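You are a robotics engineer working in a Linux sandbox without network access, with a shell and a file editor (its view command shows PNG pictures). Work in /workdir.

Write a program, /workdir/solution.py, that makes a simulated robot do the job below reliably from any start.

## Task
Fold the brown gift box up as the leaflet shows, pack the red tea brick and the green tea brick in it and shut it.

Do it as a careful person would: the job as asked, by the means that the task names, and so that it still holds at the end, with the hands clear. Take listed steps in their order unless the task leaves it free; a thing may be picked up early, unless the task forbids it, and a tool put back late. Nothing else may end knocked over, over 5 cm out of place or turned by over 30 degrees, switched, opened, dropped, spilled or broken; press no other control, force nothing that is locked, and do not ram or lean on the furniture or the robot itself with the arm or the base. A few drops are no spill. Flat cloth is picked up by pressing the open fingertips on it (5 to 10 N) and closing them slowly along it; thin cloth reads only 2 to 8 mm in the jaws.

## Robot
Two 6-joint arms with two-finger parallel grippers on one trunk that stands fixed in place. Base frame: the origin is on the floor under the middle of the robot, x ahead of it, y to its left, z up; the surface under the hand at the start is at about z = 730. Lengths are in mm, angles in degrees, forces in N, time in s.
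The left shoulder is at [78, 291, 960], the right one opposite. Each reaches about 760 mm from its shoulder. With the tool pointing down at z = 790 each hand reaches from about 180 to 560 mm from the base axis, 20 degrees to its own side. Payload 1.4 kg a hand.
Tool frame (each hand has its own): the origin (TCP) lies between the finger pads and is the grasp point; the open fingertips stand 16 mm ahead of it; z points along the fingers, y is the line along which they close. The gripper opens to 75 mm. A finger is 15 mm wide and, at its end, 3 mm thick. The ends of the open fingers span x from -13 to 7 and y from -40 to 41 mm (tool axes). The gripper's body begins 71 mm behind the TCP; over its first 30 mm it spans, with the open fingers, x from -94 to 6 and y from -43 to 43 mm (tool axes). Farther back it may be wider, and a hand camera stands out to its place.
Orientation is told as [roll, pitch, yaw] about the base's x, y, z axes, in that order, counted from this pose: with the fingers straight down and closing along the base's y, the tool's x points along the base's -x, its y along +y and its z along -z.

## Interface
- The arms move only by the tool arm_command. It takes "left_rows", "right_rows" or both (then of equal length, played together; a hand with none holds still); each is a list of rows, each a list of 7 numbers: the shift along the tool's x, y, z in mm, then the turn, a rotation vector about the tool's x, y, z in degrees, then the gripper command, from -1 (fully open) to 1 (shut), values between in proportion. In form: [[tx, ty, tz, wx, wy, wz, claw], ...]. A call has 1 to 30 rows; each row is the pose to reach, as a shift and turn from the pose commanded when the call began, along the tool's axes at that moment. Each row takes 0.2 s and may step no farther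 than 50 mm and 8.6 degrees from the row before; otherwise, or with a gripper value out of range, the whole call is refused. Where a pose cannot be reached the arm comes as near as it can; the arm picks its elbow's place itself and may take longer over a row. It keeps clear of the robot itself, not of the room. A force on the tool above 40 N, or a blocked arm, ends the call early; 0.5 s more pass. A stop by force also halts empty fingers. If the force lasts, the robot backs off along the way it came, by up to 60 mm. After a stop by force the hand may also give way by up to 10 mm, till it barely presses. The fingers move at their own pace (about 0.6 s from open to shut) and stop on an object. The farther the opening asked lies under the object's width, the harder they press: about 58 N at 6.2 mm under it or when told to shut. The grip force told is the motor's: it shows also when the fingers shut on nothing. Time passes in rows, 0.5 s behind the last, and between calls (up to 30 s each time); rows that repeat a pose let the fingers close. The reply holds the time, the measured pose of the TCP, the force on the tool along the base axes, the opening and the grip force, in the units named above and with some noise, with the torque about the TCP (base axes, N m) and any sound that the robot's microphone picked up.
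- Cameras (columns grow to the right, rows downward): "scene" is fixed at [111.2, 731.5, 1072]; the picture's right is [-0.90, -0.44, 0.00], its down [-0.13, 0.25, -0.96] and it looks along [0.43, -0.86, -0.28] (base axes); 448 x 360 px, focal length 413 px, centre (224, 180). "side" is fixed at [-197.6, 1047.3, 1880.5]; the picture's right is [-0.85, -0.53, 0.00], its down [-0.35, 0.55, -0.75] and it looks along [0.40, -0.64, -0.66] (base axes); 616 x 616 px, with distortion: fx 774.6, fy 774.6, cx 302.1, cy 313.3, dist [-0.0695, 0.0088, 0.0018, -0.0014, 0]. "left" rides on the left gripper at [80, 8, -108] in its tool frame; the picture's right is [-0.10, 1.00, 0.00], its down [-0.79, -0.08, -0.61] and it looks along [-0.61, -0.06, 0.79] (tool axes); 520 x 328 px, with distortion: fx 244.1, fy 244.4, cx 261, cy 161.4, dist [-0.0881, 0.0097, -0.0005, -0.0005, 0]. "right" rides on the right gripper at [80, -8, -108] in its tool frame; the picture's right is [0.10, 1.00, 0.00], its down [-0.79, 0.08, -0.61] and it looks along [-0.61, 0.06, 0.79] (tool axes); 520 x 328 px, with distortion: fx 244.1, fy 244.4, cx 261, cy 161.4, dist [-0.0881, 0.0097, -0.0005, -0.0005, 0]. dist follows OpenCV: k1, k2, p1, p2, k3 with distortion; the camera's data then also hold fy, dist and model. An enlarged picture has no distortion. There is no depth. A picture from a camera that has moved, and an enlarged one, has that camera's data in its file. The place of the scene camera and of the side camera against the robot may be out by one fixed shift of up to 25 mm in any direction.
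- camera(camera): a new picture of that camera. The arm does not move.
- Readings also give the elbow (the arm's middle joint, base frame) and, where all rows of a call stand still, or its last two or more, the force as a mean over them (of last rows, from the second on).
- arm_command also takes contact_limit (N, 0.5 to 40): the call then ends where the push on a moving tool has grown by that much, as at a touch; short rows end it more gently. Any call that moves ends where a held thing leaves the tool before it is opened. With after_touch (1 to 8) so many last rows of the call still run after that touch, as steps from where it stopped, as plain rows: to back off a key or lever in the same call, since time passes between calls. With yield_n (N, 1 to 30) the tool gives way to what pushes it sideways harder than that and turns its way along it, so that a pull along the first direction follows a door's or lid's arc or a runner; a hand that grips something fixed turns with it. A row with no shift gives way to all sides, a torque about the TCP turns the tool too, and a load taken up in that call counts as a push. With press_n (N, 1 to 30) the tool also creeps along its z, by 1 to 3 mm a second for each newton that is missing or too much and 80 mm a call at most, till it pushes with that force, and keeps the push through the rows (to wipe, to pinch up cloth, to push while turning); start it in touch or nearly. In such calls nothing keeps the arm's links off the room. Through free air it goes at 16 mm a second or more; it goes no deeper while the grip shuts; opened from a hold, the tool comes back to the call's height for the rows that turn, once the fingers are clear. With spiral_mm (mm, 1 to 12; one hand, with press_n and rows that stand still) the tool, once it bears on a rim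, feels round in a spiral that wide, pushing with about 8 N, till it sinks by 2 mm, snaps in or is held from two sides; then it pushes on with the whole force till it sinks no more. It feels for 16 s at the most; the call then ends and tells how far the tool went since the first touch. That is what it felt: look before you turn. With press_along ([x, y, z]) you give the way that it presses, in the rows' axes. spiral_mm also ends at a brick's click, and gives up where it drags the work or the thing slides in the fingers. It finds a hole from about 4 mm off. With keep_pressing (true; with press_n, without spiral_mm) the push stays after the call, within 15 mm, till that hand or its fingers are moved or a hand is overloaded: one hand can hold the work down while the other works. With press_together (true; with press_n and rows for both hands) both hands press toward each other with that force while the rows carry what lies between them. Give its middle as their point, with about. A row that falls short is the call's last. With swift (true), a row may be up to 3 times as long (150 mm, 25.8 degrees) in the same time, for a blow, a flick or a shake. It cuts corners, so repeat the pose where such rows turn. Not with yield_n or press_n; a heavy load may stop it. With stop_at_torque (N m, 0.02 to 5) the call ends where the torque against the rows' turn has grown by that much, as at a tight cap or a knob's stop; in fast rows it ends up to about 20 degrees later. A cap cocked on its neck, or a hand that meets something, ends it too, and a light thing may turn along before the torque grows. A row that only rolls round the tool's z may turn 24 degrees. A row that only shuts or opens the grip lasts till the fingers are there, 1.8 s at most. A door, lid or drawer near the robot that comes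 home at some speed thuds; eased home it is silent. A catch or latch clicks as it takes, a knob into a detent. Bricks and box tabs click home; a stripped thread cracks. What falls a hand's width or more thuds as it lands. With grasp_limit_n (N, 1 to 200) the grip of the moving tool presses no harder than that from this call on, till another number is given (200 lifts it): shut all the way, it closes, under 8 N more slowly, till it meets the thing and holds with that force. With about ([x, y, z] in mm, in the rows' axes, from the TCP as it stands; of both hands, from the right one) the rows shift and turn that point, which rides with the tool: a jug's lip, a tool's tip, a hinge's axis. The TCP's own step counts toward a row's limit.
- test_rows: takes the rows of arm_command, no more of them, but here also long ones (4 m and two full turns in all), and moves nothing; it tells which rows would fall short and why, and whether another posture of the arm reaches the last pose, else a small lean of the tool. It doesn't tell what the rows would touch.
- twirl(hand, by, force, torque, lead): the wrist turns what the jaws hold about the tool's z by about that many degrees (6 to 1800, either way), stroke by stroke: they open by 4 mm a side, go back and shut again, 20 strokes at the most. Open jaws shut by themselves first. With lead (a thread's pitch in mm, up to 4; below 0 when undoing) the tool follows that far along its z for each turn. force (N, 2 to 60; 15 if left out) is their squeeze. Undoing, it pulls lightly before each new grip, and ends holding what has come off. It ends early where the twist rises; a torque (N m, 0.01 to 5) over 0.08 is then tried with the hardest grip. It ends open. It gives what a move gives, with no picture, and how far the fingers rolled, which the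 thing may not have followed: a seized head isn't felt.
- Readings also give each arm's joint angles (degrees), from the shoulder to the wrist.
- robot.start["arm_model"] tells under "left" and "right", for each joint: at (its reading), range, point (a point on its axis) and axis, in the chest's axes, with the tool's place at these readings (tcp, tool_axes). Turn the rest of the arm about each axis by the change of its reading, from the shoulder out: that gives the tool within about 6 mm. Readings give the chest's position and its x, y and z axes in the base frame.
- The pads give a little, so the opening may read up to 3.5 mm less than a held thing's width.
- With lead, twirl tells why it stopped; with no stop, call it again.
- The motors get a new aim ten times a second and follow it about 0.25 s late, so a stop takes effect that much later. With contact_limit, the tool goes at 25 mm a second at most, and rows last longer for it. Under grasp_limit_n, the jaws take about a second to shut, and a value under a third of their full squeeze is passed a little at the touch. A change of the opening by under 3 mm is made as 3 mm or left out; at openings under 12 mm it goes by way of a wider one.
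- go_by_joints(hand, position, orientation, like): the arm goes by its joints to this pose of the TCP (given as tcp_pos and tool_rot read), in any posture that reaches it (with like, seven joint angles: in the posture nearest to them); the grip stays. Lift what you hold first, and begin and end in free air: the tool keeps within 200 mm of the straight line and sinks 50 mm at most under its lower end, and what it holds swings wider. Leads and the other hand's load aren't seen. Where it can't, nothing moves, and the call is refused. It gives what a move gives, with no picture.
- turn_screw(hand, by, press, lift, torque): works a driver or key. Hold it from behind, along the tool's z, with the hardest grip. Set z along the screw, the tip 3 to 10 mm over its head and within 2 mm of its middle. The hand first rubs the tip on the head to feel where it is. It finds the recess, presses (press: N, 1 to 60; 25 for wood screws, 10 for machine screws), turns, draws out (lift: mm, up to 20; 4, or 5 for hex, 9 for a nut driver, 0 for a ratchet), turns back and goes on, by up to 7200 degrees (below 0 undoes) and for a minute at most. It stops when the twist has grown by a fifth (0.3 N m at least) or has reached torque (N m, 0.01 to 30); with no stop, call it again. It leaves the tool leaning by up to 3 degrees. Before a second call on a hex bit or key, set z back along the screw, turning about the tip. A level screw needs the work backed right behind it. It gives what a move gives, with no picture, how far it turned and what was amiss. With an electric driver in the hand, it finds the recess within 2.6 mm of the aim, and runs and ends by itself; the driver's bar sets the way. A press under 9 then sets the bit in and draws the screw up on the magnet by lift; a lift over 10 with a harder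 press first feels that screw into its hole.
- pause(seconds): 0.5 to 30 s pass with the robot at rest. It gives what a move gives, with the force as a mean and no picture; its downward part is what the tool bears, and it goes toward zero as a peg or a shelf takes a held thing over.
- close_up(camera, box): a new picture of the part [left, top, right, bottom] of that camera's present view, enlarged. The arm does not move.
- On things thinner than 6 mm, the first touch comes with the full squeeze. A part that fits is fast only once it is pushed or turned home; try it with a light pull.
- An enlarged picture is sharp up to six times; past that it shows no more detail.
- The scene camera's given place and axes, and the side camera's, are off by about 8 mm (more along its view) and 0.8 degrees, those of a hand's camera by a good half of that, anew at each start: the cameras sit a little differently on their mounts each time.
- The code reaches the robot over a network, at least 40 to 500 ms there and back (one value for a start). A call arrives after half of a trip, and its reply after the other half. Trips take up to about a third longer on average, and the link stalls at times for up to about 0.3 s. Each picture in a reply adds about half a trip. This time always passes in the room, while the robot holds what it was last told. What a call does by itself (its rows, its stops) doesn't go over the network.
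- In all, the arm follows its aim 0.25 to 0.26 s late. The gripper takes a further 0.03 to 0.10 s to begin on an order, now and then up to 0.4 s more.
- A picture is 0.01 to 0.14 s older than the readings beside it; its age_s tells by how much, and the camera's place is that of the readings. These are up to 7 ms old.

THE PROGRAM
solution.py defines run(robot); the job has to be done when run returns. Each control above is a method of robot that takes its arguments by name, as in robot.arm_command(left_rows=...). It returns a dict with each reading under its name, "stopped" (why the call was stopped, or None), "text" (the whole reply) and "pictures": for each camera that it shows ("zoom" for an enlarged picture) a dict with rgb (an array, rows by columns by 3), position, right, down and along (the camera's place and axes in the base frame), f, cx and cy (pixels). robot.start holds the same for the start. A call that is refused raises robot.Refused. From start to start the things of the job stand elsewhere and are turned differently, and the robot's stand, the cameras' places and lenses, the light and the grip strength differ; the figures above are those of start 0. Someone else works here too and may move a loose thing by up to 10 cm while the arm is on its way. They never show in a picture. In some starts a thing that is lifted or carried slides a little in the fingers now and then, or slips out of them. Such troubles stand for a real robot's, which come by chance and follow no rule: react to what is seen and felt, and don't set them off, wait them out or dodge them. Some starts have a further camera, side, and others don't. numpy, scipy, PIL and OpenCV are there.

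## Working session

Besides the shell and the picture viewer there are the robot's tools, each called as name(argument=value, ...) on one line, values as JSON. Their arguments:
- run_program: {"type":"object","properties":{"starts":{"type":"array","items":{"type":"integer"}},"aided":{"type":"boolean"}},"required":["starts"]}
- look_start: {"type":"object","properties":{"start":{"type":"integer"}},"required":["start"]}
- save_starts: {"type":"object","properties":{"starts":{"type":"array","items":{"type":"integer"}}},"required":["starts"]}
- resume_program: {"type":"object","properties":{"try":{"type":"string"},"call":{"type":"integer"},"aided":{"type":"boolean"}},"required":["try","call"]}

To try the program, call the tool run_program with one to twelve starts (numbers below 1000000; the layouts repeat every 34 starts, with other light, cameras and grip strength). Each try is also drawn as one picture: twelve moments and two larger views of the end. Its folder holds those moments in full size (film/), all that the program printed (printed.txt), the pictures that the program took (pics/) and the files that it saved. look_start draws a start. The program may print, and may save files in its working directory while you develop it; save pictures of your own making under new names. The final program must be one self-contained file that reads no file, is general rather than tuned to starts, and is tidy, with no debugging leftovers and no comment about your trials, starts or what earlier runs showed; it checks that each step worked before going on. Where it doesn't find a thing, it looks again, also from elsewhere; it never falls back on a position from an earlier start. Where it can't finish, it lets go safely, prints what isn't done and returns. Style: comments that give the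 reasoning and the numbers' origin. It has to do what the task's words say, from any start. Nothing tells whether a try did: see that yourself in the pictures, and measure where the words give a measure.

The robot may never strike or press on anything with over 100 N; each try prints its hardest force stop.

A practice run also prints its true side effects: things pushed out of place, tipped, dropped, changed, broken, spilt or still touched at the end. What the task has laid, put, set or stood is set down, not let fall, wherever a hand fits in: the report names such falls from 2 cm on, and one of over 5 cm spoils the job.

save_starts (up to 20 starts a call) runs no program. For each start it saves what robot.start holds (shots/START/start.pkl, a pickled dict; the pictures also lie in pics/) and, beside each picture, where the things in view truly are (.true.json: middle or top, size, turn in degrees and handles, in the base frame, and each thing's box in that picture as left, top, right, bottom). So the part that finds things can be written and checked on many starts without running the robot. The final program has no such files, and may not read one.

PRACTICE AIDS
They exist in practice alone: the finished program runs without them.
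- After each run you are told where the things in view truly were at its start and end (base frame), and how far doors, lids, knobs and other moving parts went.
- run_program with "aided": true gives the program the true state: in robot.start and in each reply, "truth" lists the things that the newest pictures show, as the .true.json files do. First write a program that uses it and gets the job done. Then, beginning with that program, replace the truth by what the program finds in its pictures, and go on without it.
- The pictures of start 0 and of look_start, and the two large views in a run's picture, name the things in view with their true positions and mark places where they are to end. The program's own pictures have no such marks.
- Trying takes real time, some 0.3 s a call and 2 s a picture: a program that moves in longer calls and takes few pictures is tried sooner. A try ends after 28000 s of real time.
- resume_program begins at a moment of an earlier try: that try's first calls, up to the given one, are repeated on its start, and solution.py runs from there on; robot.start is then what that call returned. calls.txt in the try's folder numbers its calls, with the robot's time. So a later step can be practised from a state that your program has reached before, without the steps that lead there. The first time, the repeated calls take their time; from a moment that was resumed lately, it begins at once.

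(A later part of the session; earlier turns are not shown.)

```bash
cd /workdir; cat src/a_geom.py src/b_arm.py
```

```text
import itertools
import re

import cv2
import numpy as np
from scipy.ndimage import map_coordinates
from scipy.optimize import least_squares
from scipy.spatial import cKDTree
from scipy.spatial.transform import Rotation

inv = np.linalg.inv
X, Y, Z = np.eye(3)


def vec(*a):
    return np.array(a, float)


def cos(deg):
    return np.cos(np.radians(deg))


def sin(deg):
    return np.sin(np.radians(deg))


def wrap(deg):
    return (deg + 180) % 360 - 180


def unit(v):
    return v / np.maximum(np.linalg.norm(v, axis=-1, keepdims=True), 1e-9)


def rot(axis, deg):
    x, y, z = axis
    K = np.array([[0, -z, y], [z, 0, -x], [-y, x, 0]])
    return np.eye(3) + sin(deg) * K + (1 - cos(deg)) * K @ K


def pose(R=np.eye(3), p=(0, 0, 0)):
    M = np.eye(4)
    M[:3, :3], M[:3, 3] = R, p
    return M


def planar(x, y, heading, z=0.0):
    return pose(rot(Z, heading), (x, y, z))


def heading(M):
    return np.degrees(np.arctan2(M[1, 0], M[0, 0]))


def carry(M, P):
    """Points P, given in the frame M, in M's parent frame."""
    return np.asarray(P) @ M[:3, :3].T + M[:3, 3]


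def about(point, R):
    return pose(R, point - R @ point)


def shifted(M, d):
    return pose(p=d) @ M


def from_rotvec(w):
    return Rotation.from_rotvec(w).as_matrix()


def rotvec(R):
    return Rotation.from_matrix(R).as_rotvec()


def between(A, B, t):
    """The pose a share t of the straight way from A to B."""
    turn = rotvec(A[:3, :3].T @ B[:3, :3])
    return pose(A[:3, :3] @ from_rotvec(turn * t), A[:3, 3] + (B[:3, 3] - A[:3, 3]) * t)


# ---------------------------------------------------------------- the box
# Box frame: origin on the table under the middle of the base, x toward the lid, z up.
# Outlines and creases are the blank's own measures in mm, as it lies flat.
CARD = 2.8


def _mirrored(half):
    return half + [(x, -y) for x, y in half[::-1]]


def _panels():
    """name: (parent, point on the crease, crease axis, outline)"""
    out = {
        'base': (None, None, None, _mirrored([(-66.6, 81.5), (66.7, 81.5)])),
        'front wall': ('base', (-66.6, 0), Y, _mirrored([(-105.6, 82.4), (-66.6, 82.2)])),
        'wall top': ('front wall', (-105.6, 0), Y, _mirrored([(-112.3, 79.3), (-105.6, 79.3)])),
        'inner wall': ('wall top', (-112.3, 0), Y, _mirrored(
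            [(-149.7, 27.5), (-152.7, 29.5), (-152.7, 61), (-149.7, 63), (-149.7, 76.5), (-112.3, 78.9)])),
        'back wall': ('base', (66.7, 0), -Y, _mirrored([(66.7, 82.5), (105.7, 82.5)])),
        'lid': ('back wall', (105.7, 0), -Y, _mirrored([(105.7, 77.5), (228.3, 77.5)])),
        'lid flap': ('lid', (228.3, 0), -Y, _mirrored([(228.3, 72), (259, 61)])),
    }
    for side, s in (('left', 1), ('right', -1)):
        for name, parent, point, axis, outline in (
            (' side', 'base', (0, 81.5 * s), X * s, [(-63.5, 81.5), (-63.5, 120.8), (63.5, 120.8), (63.5, 81.5)]),
            (' front ear', side + ' side', (-63.2, 0), Y,
             [(-63.2, 84.5), (-113.3, 84.5), (-113.3, 109.5), (-94, 119), (-63.2, 119)]),
            (' back ear', side + ' side', (63.2, 0), -Y,
             [(63.2, 119), (89, 119), (109.5, 109.5), (109.5, 84.5), (63.2, 84.5)]),
            (' lid wing', 'lid', (0, 77 * s), X * s,
             [(112, 77), (114, 86), (118, 91.5), (131, 101), (146, 108.3), (210, 108.3), (221.5, 77)]),
        ):
            out[side + name] = (parent, point, axis, [(x, y * s) for x, y in outline][::s])
    return out


PANELS = _panels()
HINGES = [name for name in PANELS if name != 'base']


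def panel_frames(angles):
    """For each panel the motion that takes it from the flat blank to its folded place."""
    frames = {'base': np.eye(4)}
    for name in HINGES:
        parent, point, axis, _ = PANELS[name]
        frames[name] = frames[parent] @ about(vec(*point, CARD / 2), rot(axis, angles.get(name, 0)))
    return frames


def box_corners(angles):
    frames = panel_frames(angles)
    return np.vstack([carry(frames[n], [(x, y, CARD / 2) for x, y in PANELS[n][3]]) for n in PANELS])


# ---------------------------------------------------------------- the arms
# Link lengths and joint ranges are those of robot.start["arm_model"]: a yaw joint, three
# parallel pitch joints, and two wrist joints that meet in one point.
HANDS = ('left', 'right')
SIGN = {'left': 1, 'right': -1}
OTHER = {'left': 'right', 'right': 'left'}
UPPER, FORE, LINK, ELBOW_BEND = 264.0, 252.2, 73.7, 13.8
WRIST = vec(-44, 0, -166.6)
JOINT_LOW = vec(-148, -88, -999, -88, 2, -118)
JOINT_HIGH = vec(173, 118, 175, 88, 178, 118)
STIFFNESS = vec(250, 400, 200, 25, 25, 8.5)  # N m / rad: motor torque over each joint's lag
DOWN = np.diag([-1.0, 1.0, -1.0])  # tool axes with the fingers straight down
TIP = 16.0  # the fingertips lie this far ahead of the TCP


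def shoulder(hand):
    return vec(60, 300 * SIGN[hand], 960)


def tool_at(point, R, side=0.0):
    """The tool pose with axes R whose fingertip, `side` mm along the tool's y, is at point."""
    return pose(R, np.asarray(point, float) - R @ vec(0, side, TIP))


def solve_arm(hand, M):
    """Joint angles, slack (degrees to the nearest limit) and link points for a stack of tool poses."""
    R = M[..., :3, :3]
    wrist = M[..., :3, 3] + R @ WRIST
    d = wrist - shoulder(hand)
    out = unit(d * vec(1, 1, 0))
    across = np.cross(Z, out)
    pitch = np.arctan2((R[..., 2] * out).sum(-1), R[..., 2, 2]) % (2 * np.pi)
    link = np.sin(pitch)[..., None] * out + np.cos(pitch)[..., None] * Z
    normal = np.cross(across, link)
    top, root = wrist - LINK * link, shoulder(hand) + 20 * out
    r, u = ((top - root) * out).sum(-1), (top - root)[..., 2]
    span = np.hypot(r, u)
    bend = np.arccos(np.clip((span ** 2 - UPPER ** 2 - FORE ** 2) / (2 * UPPER * FORE), -1, 1))
    lift = np.arctan2(r, u) - np.arctan2(FORE * np.sin(bend), UPPER + FORE * np.cos(bend))
    q = np.degrees(np.stack([
        -SIGN[hand] * np.arctan2(d[..., 1], d[..., 0]), lift, bend, pitch - lift - bend,
        np.arcsin(np.clip((R[..., 2] * across).sum(-1), -1, 1)),
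        np.arctan2((R[..., 1] * normal).sum(-1), (R[..., 0] * normal).sum(-1))], -1))
    q = q + vec(0, 0, ELBOW_BEND, -ELBOW_BEND, 90, 0)
    slack = np.minimum(np.minimum(q - JOINT_LOW, JOINT_HIGH - q).min(-1), (UPPER + FORE - span) / 2)
    elbow = root + UPPER * (np.sin(lift)[..., None] * out + np.cos(lift)[..., None] * Z)
    return q, slack, np.stack([root, elbow, top, wrist, wrist - 55 * normal], -2)


def forward(hand, q):
    """Tool pose, joint axes and joint points for joint angles as solve_arm gives them."""
    out = vec(cos(q[0]), -SIGN[hand] * sin(q[0]), 0)
    across = np.cross(Z, out)

    def way(deg):
        return sin(deg) * out + cos(deg) * Z

    root = shoulder(hand) + 20 * out
    elbow = root + UPPER * way(q[1])
    top = elbow + FORE * way(q[1] + q[2] - ELBOW_BEND)
    link = way(q[1] + q[2] + q[3])
    wrist = top + LINK * link
    normal = np.cross(across, link)
    z = sin(q[4]) * link - cos(q[4]) * across
    x = cos(q[5]) * normal - sin(q[5]) * np.cross(z, normal)
    R = np.c_[x, np.cross(z, x), z]
    return (pose(R, wrist - R @ WRIST), np.array([-SIGN[hand] * Z, across, across, across, -normal, -z]),
            np.array([shoulder(hand), root, elbow, top, wrist, wrist]))


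def loaded(hand, M, force):
    """What to command so that the soft arm rests at M while its fingertips push with force."""
    if not np.any(force):
        return M
    q = solve_arm(hand, M)[0]
    rest, axes, points = forward(hand, q)
    torque = (axes * np.cross((carry(M, TIP * Z) - points) / 1000, force)).sum(1)
    return forward(hand, q + np.degrees(torque / STIFFNESS))[0] @ inv(rest) @ M


# The gripper as balls in the tool frame: x, y (for each side), z, radius, rides on a finger.
_GRIPPER = np.array([(x, s * y, z, r, s * rides) for s in (1, -1) for x, y, z, r, rides in (
    (-4, 2, -8, 11, 1), (-10, 5, -34, 16, 1), (-36, 5, -32, 14, 1), (-10, 9, -58, 16, 1), (-80, 9, -62, 16, 1),
    (-16, 20, -74, 23, 0), (-46, 20, -74, 23, 0), (-76, 20, -74, 23, 0))] + [
    (-45, 0, -115, 34, 0), (-45, 0, -150, 34, 0), (-45, 0, -180, 34, 0),
    (85, 0, -123, 25, 0), (45, 0, -120, 12, 0), (15, 0, -120, 12, 0)], float)
# The links as balls: weights of (shoulder, elbow, forearm's end, wrist, wrist motor), radius.
_LINKS = np.array([(0, 0, 0, 0, 1, 38), (0, 0, .5, .5, 0, 38), (0, 0, 1, 0, 0, 42), (0, .25, .75, 0, 0, 40),
                   (0, .5, .5, 0, 0, 40), (0, .75, .25, 0, 0, 40), (0, 1, 0, 0, 0, 50)], float)
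RADII = np.r_[_GRIPPER[:, 3], _LINKS[:, 5]]


def arm_balls(hand, M, width):
    """Slack and ball centres (base frame) for a stack of tool poses and jaw widths."""
    _, slack, points = solve_arm(hand, M)
    local = _GRIPPER[:, :3] + np.asarray(width, float)[..., None, None] / 2 * _GRIPPER[:, 4:] * Y
    gripper = local @ np.swapaxes(M[..., :3, :3], -1, -2) + M[..., None, :3, 3]
    return slack, np.concatenate([gripper, _LINKS[:, :5] @ points], -2)


def gap_between(a, b):
    """Least gap between each arm posture of the stack a and all postures of the stack b."""
    b, rb = b.reshape(-1, 3), np.tile(RADII, b.size // (3 * len(RADII)))
    d = np.sqrt(np.maximum((a * a).sum(-1)[..., None] + (b * b).sum(-1) - 2 * a @ b.T, 0))
    return (d - RADII[:, None] - rb).min((-1, -2))
```

```bash
cd /workdir; cat src/c_see.py
```

```text
# ---------------------------------------------------------------- pictures
TABLE = 730.0
BRICK = vec(85, 48, 22)
# Corners of one finger (y counted outward from its pad) and of the gripper's body, tool frame.
FINGER = np.array([(6.5, 0, 16), (6.5, 3, 16), (-6, 0, 16), (-6, 3, 16), (6.5, 7, -11), (6.5, 27, -55),
                   (6.5, 27, -72), (6.5, 0, -72), (-45, 0, -33), (-80, 0, -60), (-40, 27, -72)], float)
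BODY = np.array([(x, y, z) for x in (6, -98) for y in (-43, 43) for z in (-62, -80)], float)


def blur(image, sigma):
    return cv2.GaussianBlur(image.astype('f4'), (0, 0), sigma)


def sample(image, uv):
    return map_coordinates(image, np.moveaxis(uv[..., ::-1], -1, 0), order=1, mode='nearest')


def grown(mask, px):
    return cv2.dilate(mask.astype('u1'), cv2.getStructuringElement(cv2.MORPH_ELLIPSE, (2 * px + 1,) * 2)) > 0


class Picture:
    """An undistorted picture; `place` is the camera's pose, `pivot` the point its error turns about."""

    def __init__(self, data, viewer):
        self.viewer, rgb = viewer, data['rgb']
        self.f, self.centre = data['f'], vec(data['cx'], data['cy']) - 0.5
        if data.get('dist') is not None:
            K = np.array([[self.f, 0, self.centre[0]], [0, data.get('fy', self.f), self.centre[1]], [0, 0, 1]])
            self.f *= 0.93  # a little wider, to keep what the barrel distortion draws in
            flat = np.array([[self.f, 0, self.centre[0]], [0, self.f, self.centre[1]], [0, 0, 1]])
            maps = cv2.initUndistortRectifyMap(K, vec(*data['dist']), None, flat, rgb.shape[1::-1], cv2.CV_32FC1)
            self.hidden = cv2.remap(np.ones(rgb.shape[:2], 'u1'), *maps, cv2.INTER_NEAREST) == 0
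            rgb = cv2.remap(rgb, *maps, cv2.INTER_CUBIC, borderMode=cv2.BORDER_REPLICATE)
        else:
            self.hidden = np.zeros(rgb.shape[:2], bool)
        self.rgb = rgb
        axes = Rotation.from_matrix(np.c_[data['right'], data['down'], data['along']]).as_matrix()
        self.place = pose(axes, data['position'])
        self.pivot = self.place[:3, 3]
        # Ratios of the colour channels do not change in a shadow.
        logs = np.log(blur(rgb, 0.8) + 6)
        self.light = logs.mean(2)
        self.warm, self.ruddy = logs[..., 0] - logs[..., 2], logs[..., 0] - logs[..., 1]

    def project(self, camera, P):
        local = carry(inv(camera), P)
        return self.centre + self.f * local[..., :2] / np.maximum(local[..., 2:], 1e-3), local[..., 2]

    def rays(self, camera, uv):
        return np.concatenate([(uv - self.centre) / self.f, np.ones(uv.shape[:-1] + (1,))], -1) @ camera[:3, :3].T

    def on_level(self, camera, uv, z):
        rays = self.rays(camera, uv)
        return camera[:3, 3] + rays * (z - camera[2, 3]) / np.minimum(rays[..., 2:], -1e-3)

    def grid(self, step):
        rows, columns = self.hidden.shape
        return np.stack(np.meshgrid(np.arange(2, columns - 2, step), np.arange(2, rows - 2, step)), -1).reshape(-1, 2)

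    def shows(self, uv, depth):
        rows, columns = self.hidden.shape
        inside = (uv > 2).all(-1) & (uv < (columns - 3, rows - 3)).all(-1) & (depth > 20)
        cell = np.clip(uv, 0, (columns - 1, rows - 1)).round().astype(int)
        return inside & ~self.hidden[cell[..., 1], cell[..., 0]]

    def hide_fingers(self, tool, width):
        mask = np.zeros(self.hidden.shape, 'u1')
        for part in [(FINGER + Y * width / 2) * vec(1, s, 1) for s in (1, -1)] + [BODY]:
            uv = self.project(self.place, carry(tool, part))[0]
            cv2.fillConvexPoly(mask, cv2.convexHull(np.clip(uv, -3e4, 3e4).astype('i4')), 1)
        self.hidden |= grown(mask, int(self.f / 50))

    def hide_balls(self, camera, centres):
        mask = np.zeros(self.hidden.shape, 'u1')
        ring = np.array([(cos(a), sin(a)) for a in range(0, 360, 30)])
        for centre, radius in zip(centres, RADII):
            sight = unit(centre - camera[:3, 3])
            first = unit(np.cross(sight, camera[:3, 1]))
            uv, depth = self.project(camera, centre + (radius + 4) * ring @ [first, np.cross(sight, first)])
            if depth.min() > 10:
                cv2.fillConvexPoly(mask, cv2.convexHull(np.clip(uv, -3e4, 3e4).astype('i4')), 1)
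        self.hidden |= mask > 0

    def table_tint(self):
        """The grey table's colour ratios, which tell this camera's colour cast."""
        uv = self.grid(3)
        spot = self.on_level(self.place, uv, TABLE)
        uv = uv[(abs(spot[:, 0] - 470) < 170) & (abs(spot[:, 1]) < 500) & self.shows(uv, np.full(len(uv), 99))]
        warm, ruddy = self.warm[uv[:, 1], uv[:, 0]], self.ruddy[uv[:, 1], uv[:, 0]]
        grey = abs(warm - np.percentile(warm, 20)) < 0.15
        return np.median(warm[grey]), np.median(ruddy[grey])

    def sort_colours(self, tint):
        """Against the table, card is 0.5 warmer, the red brick 1 ruddier and the green one 0.6 less so."""
        warm, ruddy = self.warm - tint[0], self.ruddy - tint[1]
        self.bricks = {}
        for name, mask in (('red', ruddy > 0.5), ('green', (ruddy < -0.25) & (ruddy < warm - 0.1))):
            mask = cv2.morphologyEx((mask & (self.light > 2.7)).astype('u1'), cv2.MORPH_OPEN, np.ones((2, 2)))
            count, labels = cv2.connectedComponents(grown(mask, 3).astype('u1'))
            blobs = [np.argwhere((labels == i) & (mask > 0))[:, ::-1].astype('i4') for i in range(1, count)]
            self.bricks[name] = [cv2.convexHull(b)[:, 0] for b in sorted(blobs, key=len)[::-1][:4] if len(b) > 20]
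        self.unseen = self.hidden.astype('u1')
        for hull in self.bricks['red'] + self.bricks['green']:
            cv2.fillConvexPoly(self.unseen, hull, 1)
        self.unseen = grown(self.unseen, 3)
        self.card = blur(np.clip((warm - 0.25) / 0.25, -1, 1), 0.7)  # 1 on card, -1 off it

    def outline(self):
        """Points on the card's outline, to a part of a pixel, and their outward normals."""
        on = self.card > 0
        uv = np.argwhere(on & grown(~on, 1) & ~self.unseen)[:, ::-1].astype(float)
        smooth = blur(self.card, 1.2)
        normal = -unit(np.stack([sample(g, uv) for g in np.gradient(smooth)[::-1]], -1))
        inner, outer = sample(self.card, uv), sample(self.card, uv + 1.5 * normal)
        uv = uv + normal * np.clip(1.5 * inner / np.maximum(inner - outer, 1e-3), 0, 1.5)[:, None]
        clear = sample(smooth, uv - 3 * normal) - sample(smooth, uv + 3 * normal) > 1
        return uv[clear], normal[clear]


def fit_fingertips(picture, tool, width):
    """Where the tool truly is in its camera's frame, from the open fingertips' edges; and a score."""
    corners = np.array([(6.5, 7, -11), (6.5, 2.7, 14.6), (6.2, 1.9, 15.8), (6.2, 0, 15.6), (-6, 0, 15.6),
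                        (-20, 0, 0.6)]) + Y * width / 2
    edges = [(a + (b - a) * (i + 0.5) / n, unit(b - a))
             for a, b, n in zip(corners, corners[1:], (14, 2, 6, 6, 8)) for i in range(n)]
    slopes = np.gradient(blur(picture.light + picture.warm, 0.6))[::-1]
    told, eye = inv(picture.place) @ tool, np.eye(4)
    fingers, seen, scores = [], [], []
    for mirror in (vec(1, 1, 1), vec(1, -1, 1)):
        P, along = np.moveaxis(np.array(edges) * mirror, 1, 0)
        uv, ahead, inside = (picture.project(eye, carry(told, p))[0]
                             for p in (P, P + along, vec(0, width / 2 + 0.3, 3) * mirror))
        normal = unit((ahead - uv)[:, ::-1] * (1, -1))
        normal *= np.sign(((uv - inside) * normal).sum(1))[:, None]
        best = np.zeros(2)
        for reach, step in ((picture.f * 0.09, 1.5), (2, 0.1)):
            shifts = np.stack(np.meshgrid(*[np.arange(-reach, reach, step)] * 2), -1).reshape(-1, 2) + best
            rise = sum(sample(slope, uv + shifts[:, None]) * normal[:, i] for i, slope in enumerate(slopes))
            score = (np.sign(rise) * np.sqrt(abs(rise))).mean(1)
            best = shifts[score.argmax()]
        fingers.append(P)
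        seen.append(uv.mean(0) + best)
        scores.append(score.max())
    middle = carry(told, np.mean(fingers, (0, 1)))

    def moved(x):
        return shifted(about(middle, rot(Z, x[3])) @ told, x[:3])

    fit = least_squares(lambda x: (picture.project(eye, carry(moved(x), fingers))[0].mean(1) - seen).ravel(),
                        np.zeros(4))
    return moved(fit.x), min(scores)


def fit_brick(picture, camera, hull, floor):
    """Pose of a brick that lies flat at height `floor` and whose outline is `hull`; and the misfit in mm."""
    ways = np.array([(cos(a), sin(a)) for a in range(0, 360, 10)])
    reach = hull @ ways.T
    # Where something hides the brick, the hull only tells how far it reaches at the least.
    whole = picture.shows(hull[reach.argmax(0)] + 4 * ways, np.full(len(ways), 99))
    corners = np.array(list(itertools.product((-0.48, 0.48), (-0.47, 0.47), (0.05, 0.95)))) * BRICK  # rounded
    guess = picture.on_level(camera, (hull.min(0) + hull.max(0)) / 2, floor + BRICK[2] / 2)
    scale = picture.project(camera, guess)[1] / picture.f

    def misfit(x):
        uv = picture.project(camera, carry(planar(*x, floor), corners))[0]
        over = ((uv @ ways.T).max(0) - reach.max(0)) * scale
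        return np.where(whole, over, np.minimum(over, 0.05 * over))

    fit = min((least_squares(misfit, (*guess[:2], turn), loss='soft_l1', max_nfev=25) for turn in (0, 60, 120)),
              key=lambda f: f.cost)
    return planar(*fit.x, floor), np.sqrt(np.mean(fit.fun ** 2)) + 6 * max(0, 0.75 - whole.mean())


# ---------------------------------------------------------------- following the box
def _blank_samples():
    """A map of the blank's panels in half-millimetre cells, and points along each panel's rim."""
    cells = np.full((520, 880), -1, 'i1')
    rims = []
    for index, (_, _, _, outline) in enumerate(PANELS.values()):
        corners = np.array(outline, float)
        cv2.fillPoly(cells, [((corners + (170, 130)) * 2).round().astype('i4')], index)
        after = np.roll(corners, -1, 0)
        sense = np.sign((corners[:, 0] * after[:, 1] - corners[:, 1] * after[:, 0]).sum())
        for a, b in zip(corners, after):
            count, along = int(np.linalg.norm(b - a) / 4), unit(b - a)
            rims += [(*(a + (b - a) * (i + 0.5) / count), 0, *(sense * along[::-1] * (1, -1)), 0, index)
                     for i in range(count if count > 1 else 0)]
    rims = np.array(rims)
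    return cells, rims[:, :3], rims[:, 3:6], rims[:, 6].astype(int)


CELLS, RIM, RIM_OUT, RIM_PANEL = _blank_samples()
NAMES = list(PANELS)


def carried_by(hinge, name):
    return name is not None and (name == hinge or carried_by(hinge, PANELS[name][0]))


CARRIES = np.array([[carried_by(hinge, name) for hinge in HINGES] for name in NAMES])


def cast(frames, origin, rays):
    """For each ray, the multiple of its length at which it first meets one of the panels."""
    nearest = np.full(len(rays), np.inf)
    for name, frame in frames.items():
        start, way = carry(inv(frame), origin), rays @ frame[:3, :3]
        for face in (0, CARD):
            t = (face - start[2]) / np.where(abs(way[:, 2]) < 1e-9, 1e-9, way[:, 2])
            cell = np.clip((start[:2] + t[:, None] * way[:, :2] + (170, 130)) * 2 + 0.5, 0, (879, 519)).astype(int)
            hit = (CELLS[cell[:, 1], cell[:, 0]] == NAMES.index(name)) & (t > 0)
            nearest = np.where(hit, np.minimum(nearest, t), nearest)
    return nearest


class Tracker:
    """A Kalman filter over the box's place, its creases' angles and the pose error of each viewer.

    A hand truly lies millimetres and degrees from its reading, so a picture tells only where the
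    box is against that hand. The filter shares each surprise out between box and hand.
    """
    BOX = slice(0, 3)
    VIEWER = {'left': slice(3, 9), 'right': slice(9, 15), 'scene': slice(15, 21)}
    CREASE = {name: 21 + i for i, name in enumerate(HINGES)}

    def __init__(self):
        self.x = np.zeros(21 + len(HINGES))
        spread = [50, 50, 20] + ([8] * 3 + [3] * 3) * 2 + [15] * 3 + [1] * 3 + [0.3] * len(HINGES)
        self.P = np.diag(np.square(spread))

    def box(self):
        return planar(*self.x[self.BOX], TABLE)

    def angles(self):
        return {name: self.x[i] for name, i in self.CREASE.items()}

    def angle(self, name):
        return self.x[self.CREASE[name]]

    def frames(self, **changed):
        return {name: self.box() @ M for name, M in panel_frames({**self.angles(), **changed}).items()}

    def error(self, viewer):
        e = self.x[self.VIEWER[viewer]]
        return from_rotvec(np.radians(e[3:])), e[:3]

    def camera(self, picture):
        R, d = self.error(picture.viewer)
        return shifted(about(picture.pivot, R) @ picture.place, d)

    def loosen(self, part, mm, deg):
        index = np.arange(len(self.x))[part]
        self.P[index, index] += np.square([mm, mm, deg] if part == self.BOX else [mm] * 3 + [deg] * 3)

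    def expect(self, name, angle, spread):
        i = self.CREASE[name]
        self.P[i], self.P[:, i] = 0, 0
        self.x[i], self.P[i, i] = angle, spread ** 2

    def _edges(self, picture):
        """The model's rim points that should show against the background, with their Jacobian."""
        camera, frames = self.camera(picture), self.frames()
        eye, own = camera[:3, 3], np.array(list(frames.values()))[RIM_PANEL]
        P = np.einsum('nij,nj->ni', own[:, :3, :3], RIM) + own[:, :3, 3]
        out, up = np.einsum('nij,nj->ni', own[:, :3, :3], RIM_OUT), own[:, :3, 2]
        from_above, from_outside = ((eye - P) * up).sum(1) > 0, ((eye - P) * out).sum(1) > 0
        P = P + CARD * up * (from_above != from_outside)[:, None]  # the cut's edge that makes the outline
        across = unit(np.cross(P - eye, np.cross(up, out)))
        across *= np.sign((across * (out + up * np.where(from_above != from_outside, 1, -1)[:, None])).sum(1))[:, None]
        uv, depth = picture.project(camera, P)
        keep = picture.shows(uv, depth)
        for px in (2, 6):
            keep[keep] = np.isinf(cast(frames, eye, (P + across * (depth * px / picture.f)[:, None] - eye)[keep]))
        P, uv, depth, across = P[keep], uv[keep], depth[keep], across[keep]
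        normal = unit((across @ camera[:3, :3])[:, :2])
        pull = np.c_[normal, -((uv - picture.centre) * normal).sum(1) / picture.f] @ camera[:3, :3].T
        pull *= (picture.f / depth)[:, None]  # pixels along the normal for each mm that the point moves

        def turning(point):
            return np.radians(np.cross(P - point, pull))

        J = np.zeros((len(P), len(self.x)))
        J[:, self.BOX] = np.c_[pull[:, :2], turning(self.box()[:3, 3])[:, 2]]
        J[:, self.VIEWER[picture.viewer]] = -np.c_[pull, turning(picture.pivot)]
        for i, name in enumerate(HINGES):
            parent, point, axis, _ = PANELS[name]
            swing = turning(carry(frames[parent], (*point, CARD / 2))) @ frames[parent][:3, :3] @ axis
            J[:, self.CREASE[name]] = swing * CARRIES[RIM_PANEL[keep], i]
        return uv, normal, J

    def fit(self, picture):
        """Draws the model's outline onto the picture's. Returns the share of it that was met."""
        seen, seen_normal = picture.outline()
        if len(seen) < 30:
            return 0.0
        tree = cKDTree(np.c_[seen, 25 * seen_normal])
        prior, known = self.x.copy(), inv(self.P)
        for share in 0.7 ** np.arange(11):
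            uv, normal, J = self._edges(picture)
            if len(uv) < 10:
                self.x = prior
                return 0.0
            near = tree.query(np.c_[uv, 25 * normal])[1]
            miss = ((seen[near] - uv) * normal).sum(1)
            allowed = 1.2 + share * np.sqrt((J @ self.P * J).sum(1))
            weight = (1 + ((seen[near] - uv) ** 2).sum(1) / (1.5 * allowed) ** 2) ** -2
            weight *= (seen_normal[near] * normal).sum(1) > 0.8
            # Neighbouring points err alike, so each counts as if it were 2 pixels uncertain.
            gained = J.T * weight / (2 + 0.3 * (allowed - 1.2)) ** 2
            total = known + gained @ J
            self.x = self.x + np.linalg.solve(total, gained @ miss - known @ (self.x - prior))
        self.P = inv(total)
        return float((weight > 0.25).mean())

    def scan(self, picture, name, choices):
        """How many pixels disagree with the model for each choice of one crease's angle."""
        camera, uv = self.camera(picture), picture.grid(3)
        uv = uv[~picture.unseen[uv[:, 1], uv[:, 0]]]
        rays, card = picture.rays(camera, uv), picture.card[uv[:, 1], uv[:, 0]]
        moving = [n for n in NAMES if carried_by(name, n)]
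        free = np.isinf(cast({n: M for n, M in self.frames().items() if n not in moving}, camera[:3, 3], rays))
        costs = []
        for choice in choices:
            frames = self.frames(**{name: choice})
            costs.append(-card[free][np.isfinite(cast({n: frames[n] for n in moving}, camera[:3, 3], rays[free]))].sum())
        return np.array(costs) - min(costs)

    def search(self, pictures, headings):
        """Box poses (x, y, heading), best first, at which the model covers most card seen from above."""
        cell, half = 6.0, 46
        xs, ys = np.arange(120, 820, cell), np.arange(-500, 500, cell)
        floor = np.stack(np.meshgrid(xs, ys, [TABLE + CARD], indexing='ij'), -1)[:, :, 0]
        patch = np.stack(np.meshgrid(*[np.arange(-half, half + 1) * cell] * 2, [CARD], indexing='ij'), -1).reshape(-1, 3)
        views = []
        for picture in pictures:
            camera = self.camera(picture)
            uv, depth = picture.project(camera, floor)
            views.append((camera[:3, 3], sample(picture.card * ~picture.unseen, uv) * picture.shows(uv, depth)))
        here, found = vec(*self.x[:2], TABLE), []
        for turn in headings:
            frames = {n: planar(*here[:2], turn, TABLE) @ M for n, M in panel_frames(self.angles()).items()}
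            score = 0
            for eye, view in views:
                shadow = np.isfinite(cast(frames, eye, here + patch - eye)).reshape(2 * half + 1, -1)
                score = score + cv2.filter2D(view.astype('f4'), -1, shadow.astype('f4'), borderType=cv2.BORDER_CONSTANT)
            i, j = np.unravel_index(score.argmax(), score.shape)
            found.append((-score[i, j], xs[i], ys[j], turn))
        return [vec(*f[1:]) for f in sorted(found)]

    def find(self, pictures, headings):
        """Finds the box anew. Its two ends look alike, so the best few unlike headings are all fitted."""
        before, tried = (self.x.copy(), self.P.copy()), []
        for guess in self.search(pictures, headings):
            if len(tried) < 3 and all(abs(wrap(guess[2] - other[1][2])) > 15 for other in tried):
                self.x, self.P = before[0].copy(), before[1].copy()
                self.x[self.BOX], self.P[self.BOX], self.P[:, self.BOX] = guess, 0, 0
                self.loosen(self.BOX, 15, 5)
                tried.append((np.mean([self.fit(picture) for picture in pictures]), self.x, self.P))
        met, self.x, self.P = max(tried, key=lambda t: t[0])
        return met
```

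```bash
cd /workdir; cat src/d_rig.py src/e_plan.py
```

```text
# ---------------------------------------------------------------- moving and looking
PLATFORM = (vec(-200, -400, 865), vec(165, 400, 925))  # the slab that carries the arms
REST = {hand: tool_at((290, 430 * SIGN[hand], 880), rot(Z, 15 * SIGN[hand]) @ DOWN) for hand in HANDS}
OPEN = 75.0


class Stuck(Exception):
    """The job cannot go on."""


def room_gap(balls, far):
    """Least gap of each posture to the robot's platform and to the leaflet, which leans back from x = far."""
    platform = np.linalg.norm(np.maximum(np.maximum(PLATFORM[0] - balls, balls - PLATFORM[1]), 0), axis=-1)
    leaflet = (far - balls[..., 0]) * cos(20) + (balls[..., 2] - TABLE) * sin(20)
    return (np.minimum(platform, leaflet) - RADII).min(-1)


class Rig:
    """The robot, moved by true poses: the tracker's error estimates are taken out of each command."""

    def __init__(self, robot):
        self.robot, self.reply, self.world = robot, robot.start, Tracker()
        self.command = {hand: self.read(hand) for hand in HANDS}
        self.opening = {hand: self.width(hand) for hand in HANDS}
        self.wanted, self.looked_from = dict(self.command), dict(self.command)
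        self.mount = {hand: np.eye(4) for hand in HANDS}
        self.tint, self.near, self.far, self.heard, self.done = {}, 200.0, 620.0, '', []

    def read(self, hand):
        turn = Rotation.from_euler('xyz', self.reply[hand + '_tool_rot'], degrees=True).as_matrix()
        return pose(turn @ DOWN, self.reply[hand + '_tcp_pos'])

    def true(self, hand, M=None):
        M = self.read(hand) if M is None else M
        R, d = self.world.error(hand)
        return pose(R @ M[:3, :3], M[:3, 3] + d)

    def told(self, hand, M):
        R, d = self.world.error(hand)
        return pose(R.T @ M[:3, :3], M[:3, 3] - d)

    def aim(self, hand):
        return self.true(hand, self.command[hand])

    def width(self, hand):
        return self.reply[hand + '_gripper_width']

    def force(self, hand):
        return vec(*self.reply.get(hand + '_mean force', self.reply[hand + '_ft_force']))

    def balls(self, hand):
        return arm_balls(hand, self.true(hand), self.width(hand))[1]

    def play(self, hand, path, loose=False, **options):
        """Plays a list of (pose to command, opening). Returns False if the arm was stopped.

        With `loose` the hand holds nothing, so it goes on where the robot thinks that it has lost something.
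        """
        other = OTHER[hand]
        while path:
            part = {hand: path[:30]}
            if self.wanted[other] is not self.command[other]:  # a stop has taken the other hand's press away
                part[other] = [(between(self.command[other], self.wanted[other], min(1, (i + 1) / 4)),
                                self.opening[other]) for i in range(max(4, len(part[hand])))]
                part[hand] += part[hand][-1:] * (4 - len(part[hand]))
            rows = {arm + '_rows': [self._row(arm, *step) for step in steps] for arm, steps in part.items()}
            self.note(self.robot.arm_command(**rows, **options))
            why = str(self.reply['stopped'] or '') + self.reply['text']
            if self.reply['stopped'] or 'out of reach' in why:
                row = re.search(r'stopped in row (\d+)', why)
                done = min(int(row.group(1)) if row else 1, len(path))
                self.command = {arm: self.read(arm) for arm in HANDS}
                self.wanted[hand], self.opening[hand] = self.command[hand], path[done - 1][1]
                if not (loose and 'left the tool' in why):
                    return False
                ahead = path[min(done, len(path) - 1)]
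                path = [(between(self.command[hand], ahead[0], 0.5), ahead[1]), ahead] + path[done + 1:]
            else:
                self.command[hand], self.opening[hand] = part[hand][-1]
                self.command[other], self.wanted[hand] = self.wanted[other], self.command[hand]
                path = path[30:]
        return True

    def _row(self, hand, M, opening):
        M = inv(self.command[hand]) @ M
        claw = float(np.clip(1 - 2 * opening / OPEN, -1, 1))
        return [*M[:3, 3].tolist(), *np.degrees(rotvec(M[:3, :3])).tolist(), claw]

    def note(self, reply):
        self.reply = reply
        self.heard += ' '.join(line for line in reply['text'].lower().split('\n') if 'sound' in line or 'click' in line)

    def wait(self, seconds):
        self.note(self.robot.pause(seconds=seconds))

    def go(self, hand, *way, step=25, turn=6, hold=1, **options):
        """Straight moves through true poses, each alone or paired with a jaw opening; step and turn per row."""
        here, opening, path = self.command[hand], self.opening[hand], []
        for goal in way:
            goal, opening = goal if isinstance(goal, tuple) else (goal, opening)
            goal = self.told(hand, goal)
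            count = max(np.linalg.norm(goal[:3, 3] - here[:3, 3]) / step,
                        np.degrees(np.linalg.norm(rotvec(here[:3, :3].T @ goal[:3, :3]))) / turn, 1)
            path += [(between(here, goal, t), opening) for t in np.linspace(0, 1, int(np.ceil(count)) + 1)[1:]]
            here = goal
        return self.play(hand, path + path[-1:] * hold, **options)

    def grip(self, hand, opening, limit=200, rows=4):
        return self.go(hand, (self.aim(hand), opening), hold=rows, grasp_limit_n=limit)

    def settle(self, hand, M, offset=(0, 0, 0)):
        """Friction leaves the arm short of its aim. Makes that up and returns the offset that it took."""
        offset = vec(*offset)
        for _ in range(2):
            short = M[:3, 3] - self.true(hand)[:3, 3]
            if np.linalg.norm(short) < 0.8:
                break
            offset = np.clip(offset + 0.8 * short, -12, 12)
            self.go(hand, shifted(M, offset), step=4)
        return offset

    def _route(self, hand, goal, clear):
        """A way by the joints, with the shoulder lifting the arm over what stands on the table."""
        start, end = solve_arm(hand, self.command[hand])[0], solve_arm(hand, goal)[0]
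        t = np.linspace(0, 1, 61)
        onward, arch = np.clip((t - 0.1) / 0.8, 0, 1), np.clip(np.minimum(t, 1 - t) / 0.2, 0, 1)
        other, best = self.balls(OTHER[hand]), None
        for lift in range(0, 36, 5):
            joints = start + np.outer(onward, end - start) - np.outer(arch, vec(0, lift, 0, 0, 0, 0))
            poses = np.array([forward(hand, q)[0] for q in joints])
            balls = arm_balls(hand, poses, OPEN)[1]
            height = (balls[..., 2] - RADII).min(-1) - TABLE
            floor = np.minimum(clear, np.interp(t, (0, 0.2, 0.8, 1), (height[0] - 2, clear, clear, height[-1] - 2)))
            gaps = np.minimum(room_gap(balls, self.far), gap_between(balls, other))
            margin = min((height - floor).min(), (gaps - min(15, gaps[0] - 2, gaps[-1] - 2)).min())
            if best is None or margin > best[0]:
                best = margin, poses
            if margin >= 0:
                break
        return best

    def travel(self, hand, M, opening=None, clear=60):
        """Takes the hand through free air to M, `clear` mm above the table on the way."""
        opening = self.opening[hand] if opening is None else opening
        goal = self.told(hand, M)
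        margin, poses = self._route(hand, goal, clear)
        log('  route', hand, round(margin)) if margin < 0 else 0
        path, last = [], self.command[hand]
        for this, ahead in zip(poses, poses[1:]):
            turn = np.degrees(np.linalg.norm(rotvec(last[:3, :3].T @ ahead[:3, :3])))
            if turn > 8.3 or np.linalg.norm(ahead[:3, 3] - last[:3, 3]) > 40:
                path.append(this)
                last = this
        way = [(self.true(hand, this), opening) for this in path] + [(M, opening)]
        return self.go(hand, *way, step=45, turn=8.4, hold=2)

    def rest(self, hand):
        if np.linalg.norm(self.command[hand][:3, 3] - REST[hand][:3, 3]) > 40:
            self.travel(hand, REST[hand], OPEN)

    def picture(self, viewer):
        picture = Picture(self.robot.camera(camera=viewer)['pictures'][viewer], viewer)
        if viewer in HANDS:
            tool, before = self.read(viewer), self.looked_from[viewer]
            picture.place, picture.pivot = picture.place @ self.mount[viewer], tool[:3, 3]
            picture.hide_fingers(tool, self.width(viewer))
            # The hand's error changes with its posture, by some mm and a degree or two at most.
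            mm = np.linalg.norm(tool[:3, 3] - before[:3, 3])
            deg = np.degrees(np.linalg.norm(rotvec(before[:3, :3].T @ tool[:3, :3])))
            self.world.loosen(Tracker.VIEWER[viewer], min(0.5 + mm / 80 + deg / 25, 4), min(0.2 + deg / 60, 1.5))
            self.looked_from[viewer] = tool
        for hand in HANDS:
            if hand != viewer:
                picture.hide_balls(self.world.camera(picture), self.balls(hand))
        if viewer not in self.tint:
            self.tint[viewer] = picture.table_tint()
        picture.sort_colours(self.tint[viewer])
        return picture

    def calibrate(self, hand):
        """Finds how the hand's camera sits on its mount, from the fingertips that it sees. Returns a score."""
        picture = Picture(self.robot.close_up(camera=hand, box=[150, 70, 370, 209])['pictures']['zoom'], hand)
        tool, score = fit_fingertips(picture, self.read(hand), self.width(hand))
        return inv(picture.place) @ self.read(hand) @ inv(tool), score

    def look(self, viewer, **unsure):
        """Brings the tracker up to date from one picture. `unsure` creases are tried over a range first."""
        picture, world = self.picture(viewer), self.world
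        before = world.x.copy(), world.P.copy()
        met = world.fit(picture)
        for name, (low, high) in unsure.items():
            choices = np.arange(low, high + 1, 4.0)
            costs = world.scan(picture, name, choices) + abs(choices - world.angle(name)) / 4
            if abs(choices[costs.argmin()] - world.angle(name)) > 8:
                world.x, world.P = before[0].copy(), before[1].copy()
                world.expect(name, choices[costs.argmin()], 5)
                before = world.x.copy(), world.P.copy()
                met = world.fit(picture)
        return met


# ---------------------------------------------------------------- choosing how to stand
GOOD, ENOUGH = 7, 4  # margins for choosing a new place for the box, and for leaving it where it lies


class Stance:
    """One way to do a piece of work: its settings, and the tool poses (box frame) that it passes."""

    def __init__(self, poses, width, cost=0.0, **settings):
        self.poses, self.width, self.cost = np.array(poses), width, cost
        self.__dict__.update(settings)


def margins(hand, stance, boxes, far):
    """For each box pose, how far the stance keeps from joint limits (degrees) and from the room (mm)."""
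    slack, balls = arm_balls(hand, boxes[:, None] @ stance.poses, stance.width)
    return np.minimum(np.minimum(slack, room_gap(balls, far) / 2).min(1), 15) - stance.cost, balls


def choose(work, box, far):
    """The best (margin, hand, stance, stance of the holding hand) for the box where it lies."""
    def ranked(stances, hand):
        found = [(*margins(hand, stance, box[None], far), stance) for stance in stances]
        return sorted(((m[0], hand, stance, balls[0]) for m, balls, stance in found), key=lambda f: -f[0])

    workers = sorted(sum((ranked(work.stances, hand) for hand in work.hands), []), key=lambda f: -f[0])
    if not work.holds:
        return (*workers[0][:3], None)
    holders, best = {hand: ranked(work.holds, hand) for hand in HANDS}, (-999, *workers[0][1:3], work.holds[0])
    for margin, hand, stance, balls in workers:
        for held, _, hold, hold_balls in holders[OTHER[hand]]:
            if min(margin, held) <= max(best[0], -5):
                break
            both = min(margin, held, gap_between(balls, hold_balls).min() / 2 - stance.cost - hold.cost)
            if both > best[0]:
                best = both, hand, stance, hold
    return best


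def stations(rig):
    """Box poses on a grid at which the box, as folded now, keeps within the room that the blank had."""
    boxes = np.array([planar(x, y, turn, TABLE) for x in np.arange(rig.near + 50, 580, 20)
                      for y in range(-200, 201, 40) for turn in range(0, 360, 15)])
    P = box_corners(rig.world.angles()) @ np.swapaxes(boxes[:, :3, :3], 1, 2) + boxes[:, None, :3, 3]
    return boxes[(P[..., 0].max(1) < rig.far - 12) & (P[..., 0].min(1) > rig.near - 70) & (abs(P[..., 1]).max(1) < 345)]


def on_table(work, boxes, near):
    return ((work.needs_table @ np.swapaxes(boxes[..., :3, :3], -1, -2))[..., 0].min(-1) + boxes[..., 0, 3]) > near - 18


def promise(work, boxes, rig):
    """Like choose's margin for many box poses at once, but without the gap between the two arms."""
    def best(hand, stances, among):
        found = np.full(len(boxes), -99.0)
        for stance in stances:
            slack = solve_arm(hand, boxes[among, None] @ stance.poses)[1].min(1)
            better = np.flatnonzero(among)[np.minimum(slack, 15) - stance.cost > np.maximum(found[among], 0)]
            found[better] = np.maximum(found[better], margins(hand, stance, boxes[better], rig.far)[0])
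        return found

    each = {hand: best(hand, work.stances, on_table(work, boxes, rig.near)) for hand in work.hands}
    if work.holds:
        each = {hand: np.minimum(found, best(OTHER[hand], work.holds[::2], found > 0)) for hand, found in each.items()}
    return np.max(list(each.values()), 0)


def best_station(rig, steps):
    """The place for the box at which the arms can do most of the next steps, each a list of works."""
    boxes, here = stations(rig), rig.world.box()
    turn = abs(wrap(np.degrees(np.arctan2(boxes[:, 1, 0], boxes[:, 0, 0])) - heading(here)))
    score = -turn / 60 - np.linalg.norm(boxes[:, :2, 3] - here[:2, 3], axis=1) / 200
    going = np.ones(len(boxes), bool)
    for index, step in enumerate(steps):
        found = np.full((len(step), len(boxes)), -99.0)
        found[:, going] = [promise(work, boxes[going], rig) for work in step]
        if index == 0:
            score += np.minimum(found.max(0), GOOD + 4) * 4
        score += np.where(found > GOOD, np.minimum(found, GOOD + 5), 0).sum(0)
        going &= (found > GOOD).all(0)
    best = None
    for index in np.argsort(-score)[:25]:
        margin = max(choose(work, boxes[index], rig.far)[0] for work in steps[0] if on_table(work, boxes[index], rig.near)
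                     or len(steps[0]) == 1 or work is steps[0][0])
        if best is None or margin > best[0]:
            best = margin, boxes[index]
        if margin > GOOD:
            break
    return best[1]


def way_to(rig, goal):
    """Box poses from where it lies to goal, turning about its middle and keeping off the leaflet."""
    here, corners = rig.world.box(), box_corners(rig.world.angles())
    middle = pose(p=(corners.min(0) + corners.max(0)) / 2 * (1, 1, 0))
    way = [between(here @ middle, goal @ middle, t) @ inv(middle) for t in np.linspace(0, 1, 21)]
    limit = max(rig.far - 12, carry(here, corners)[:, 0].max())
    return np.array([shifted(box, -X * max(0, carry(box, corners)[:, 0].max() - limit)) for box in way])
```

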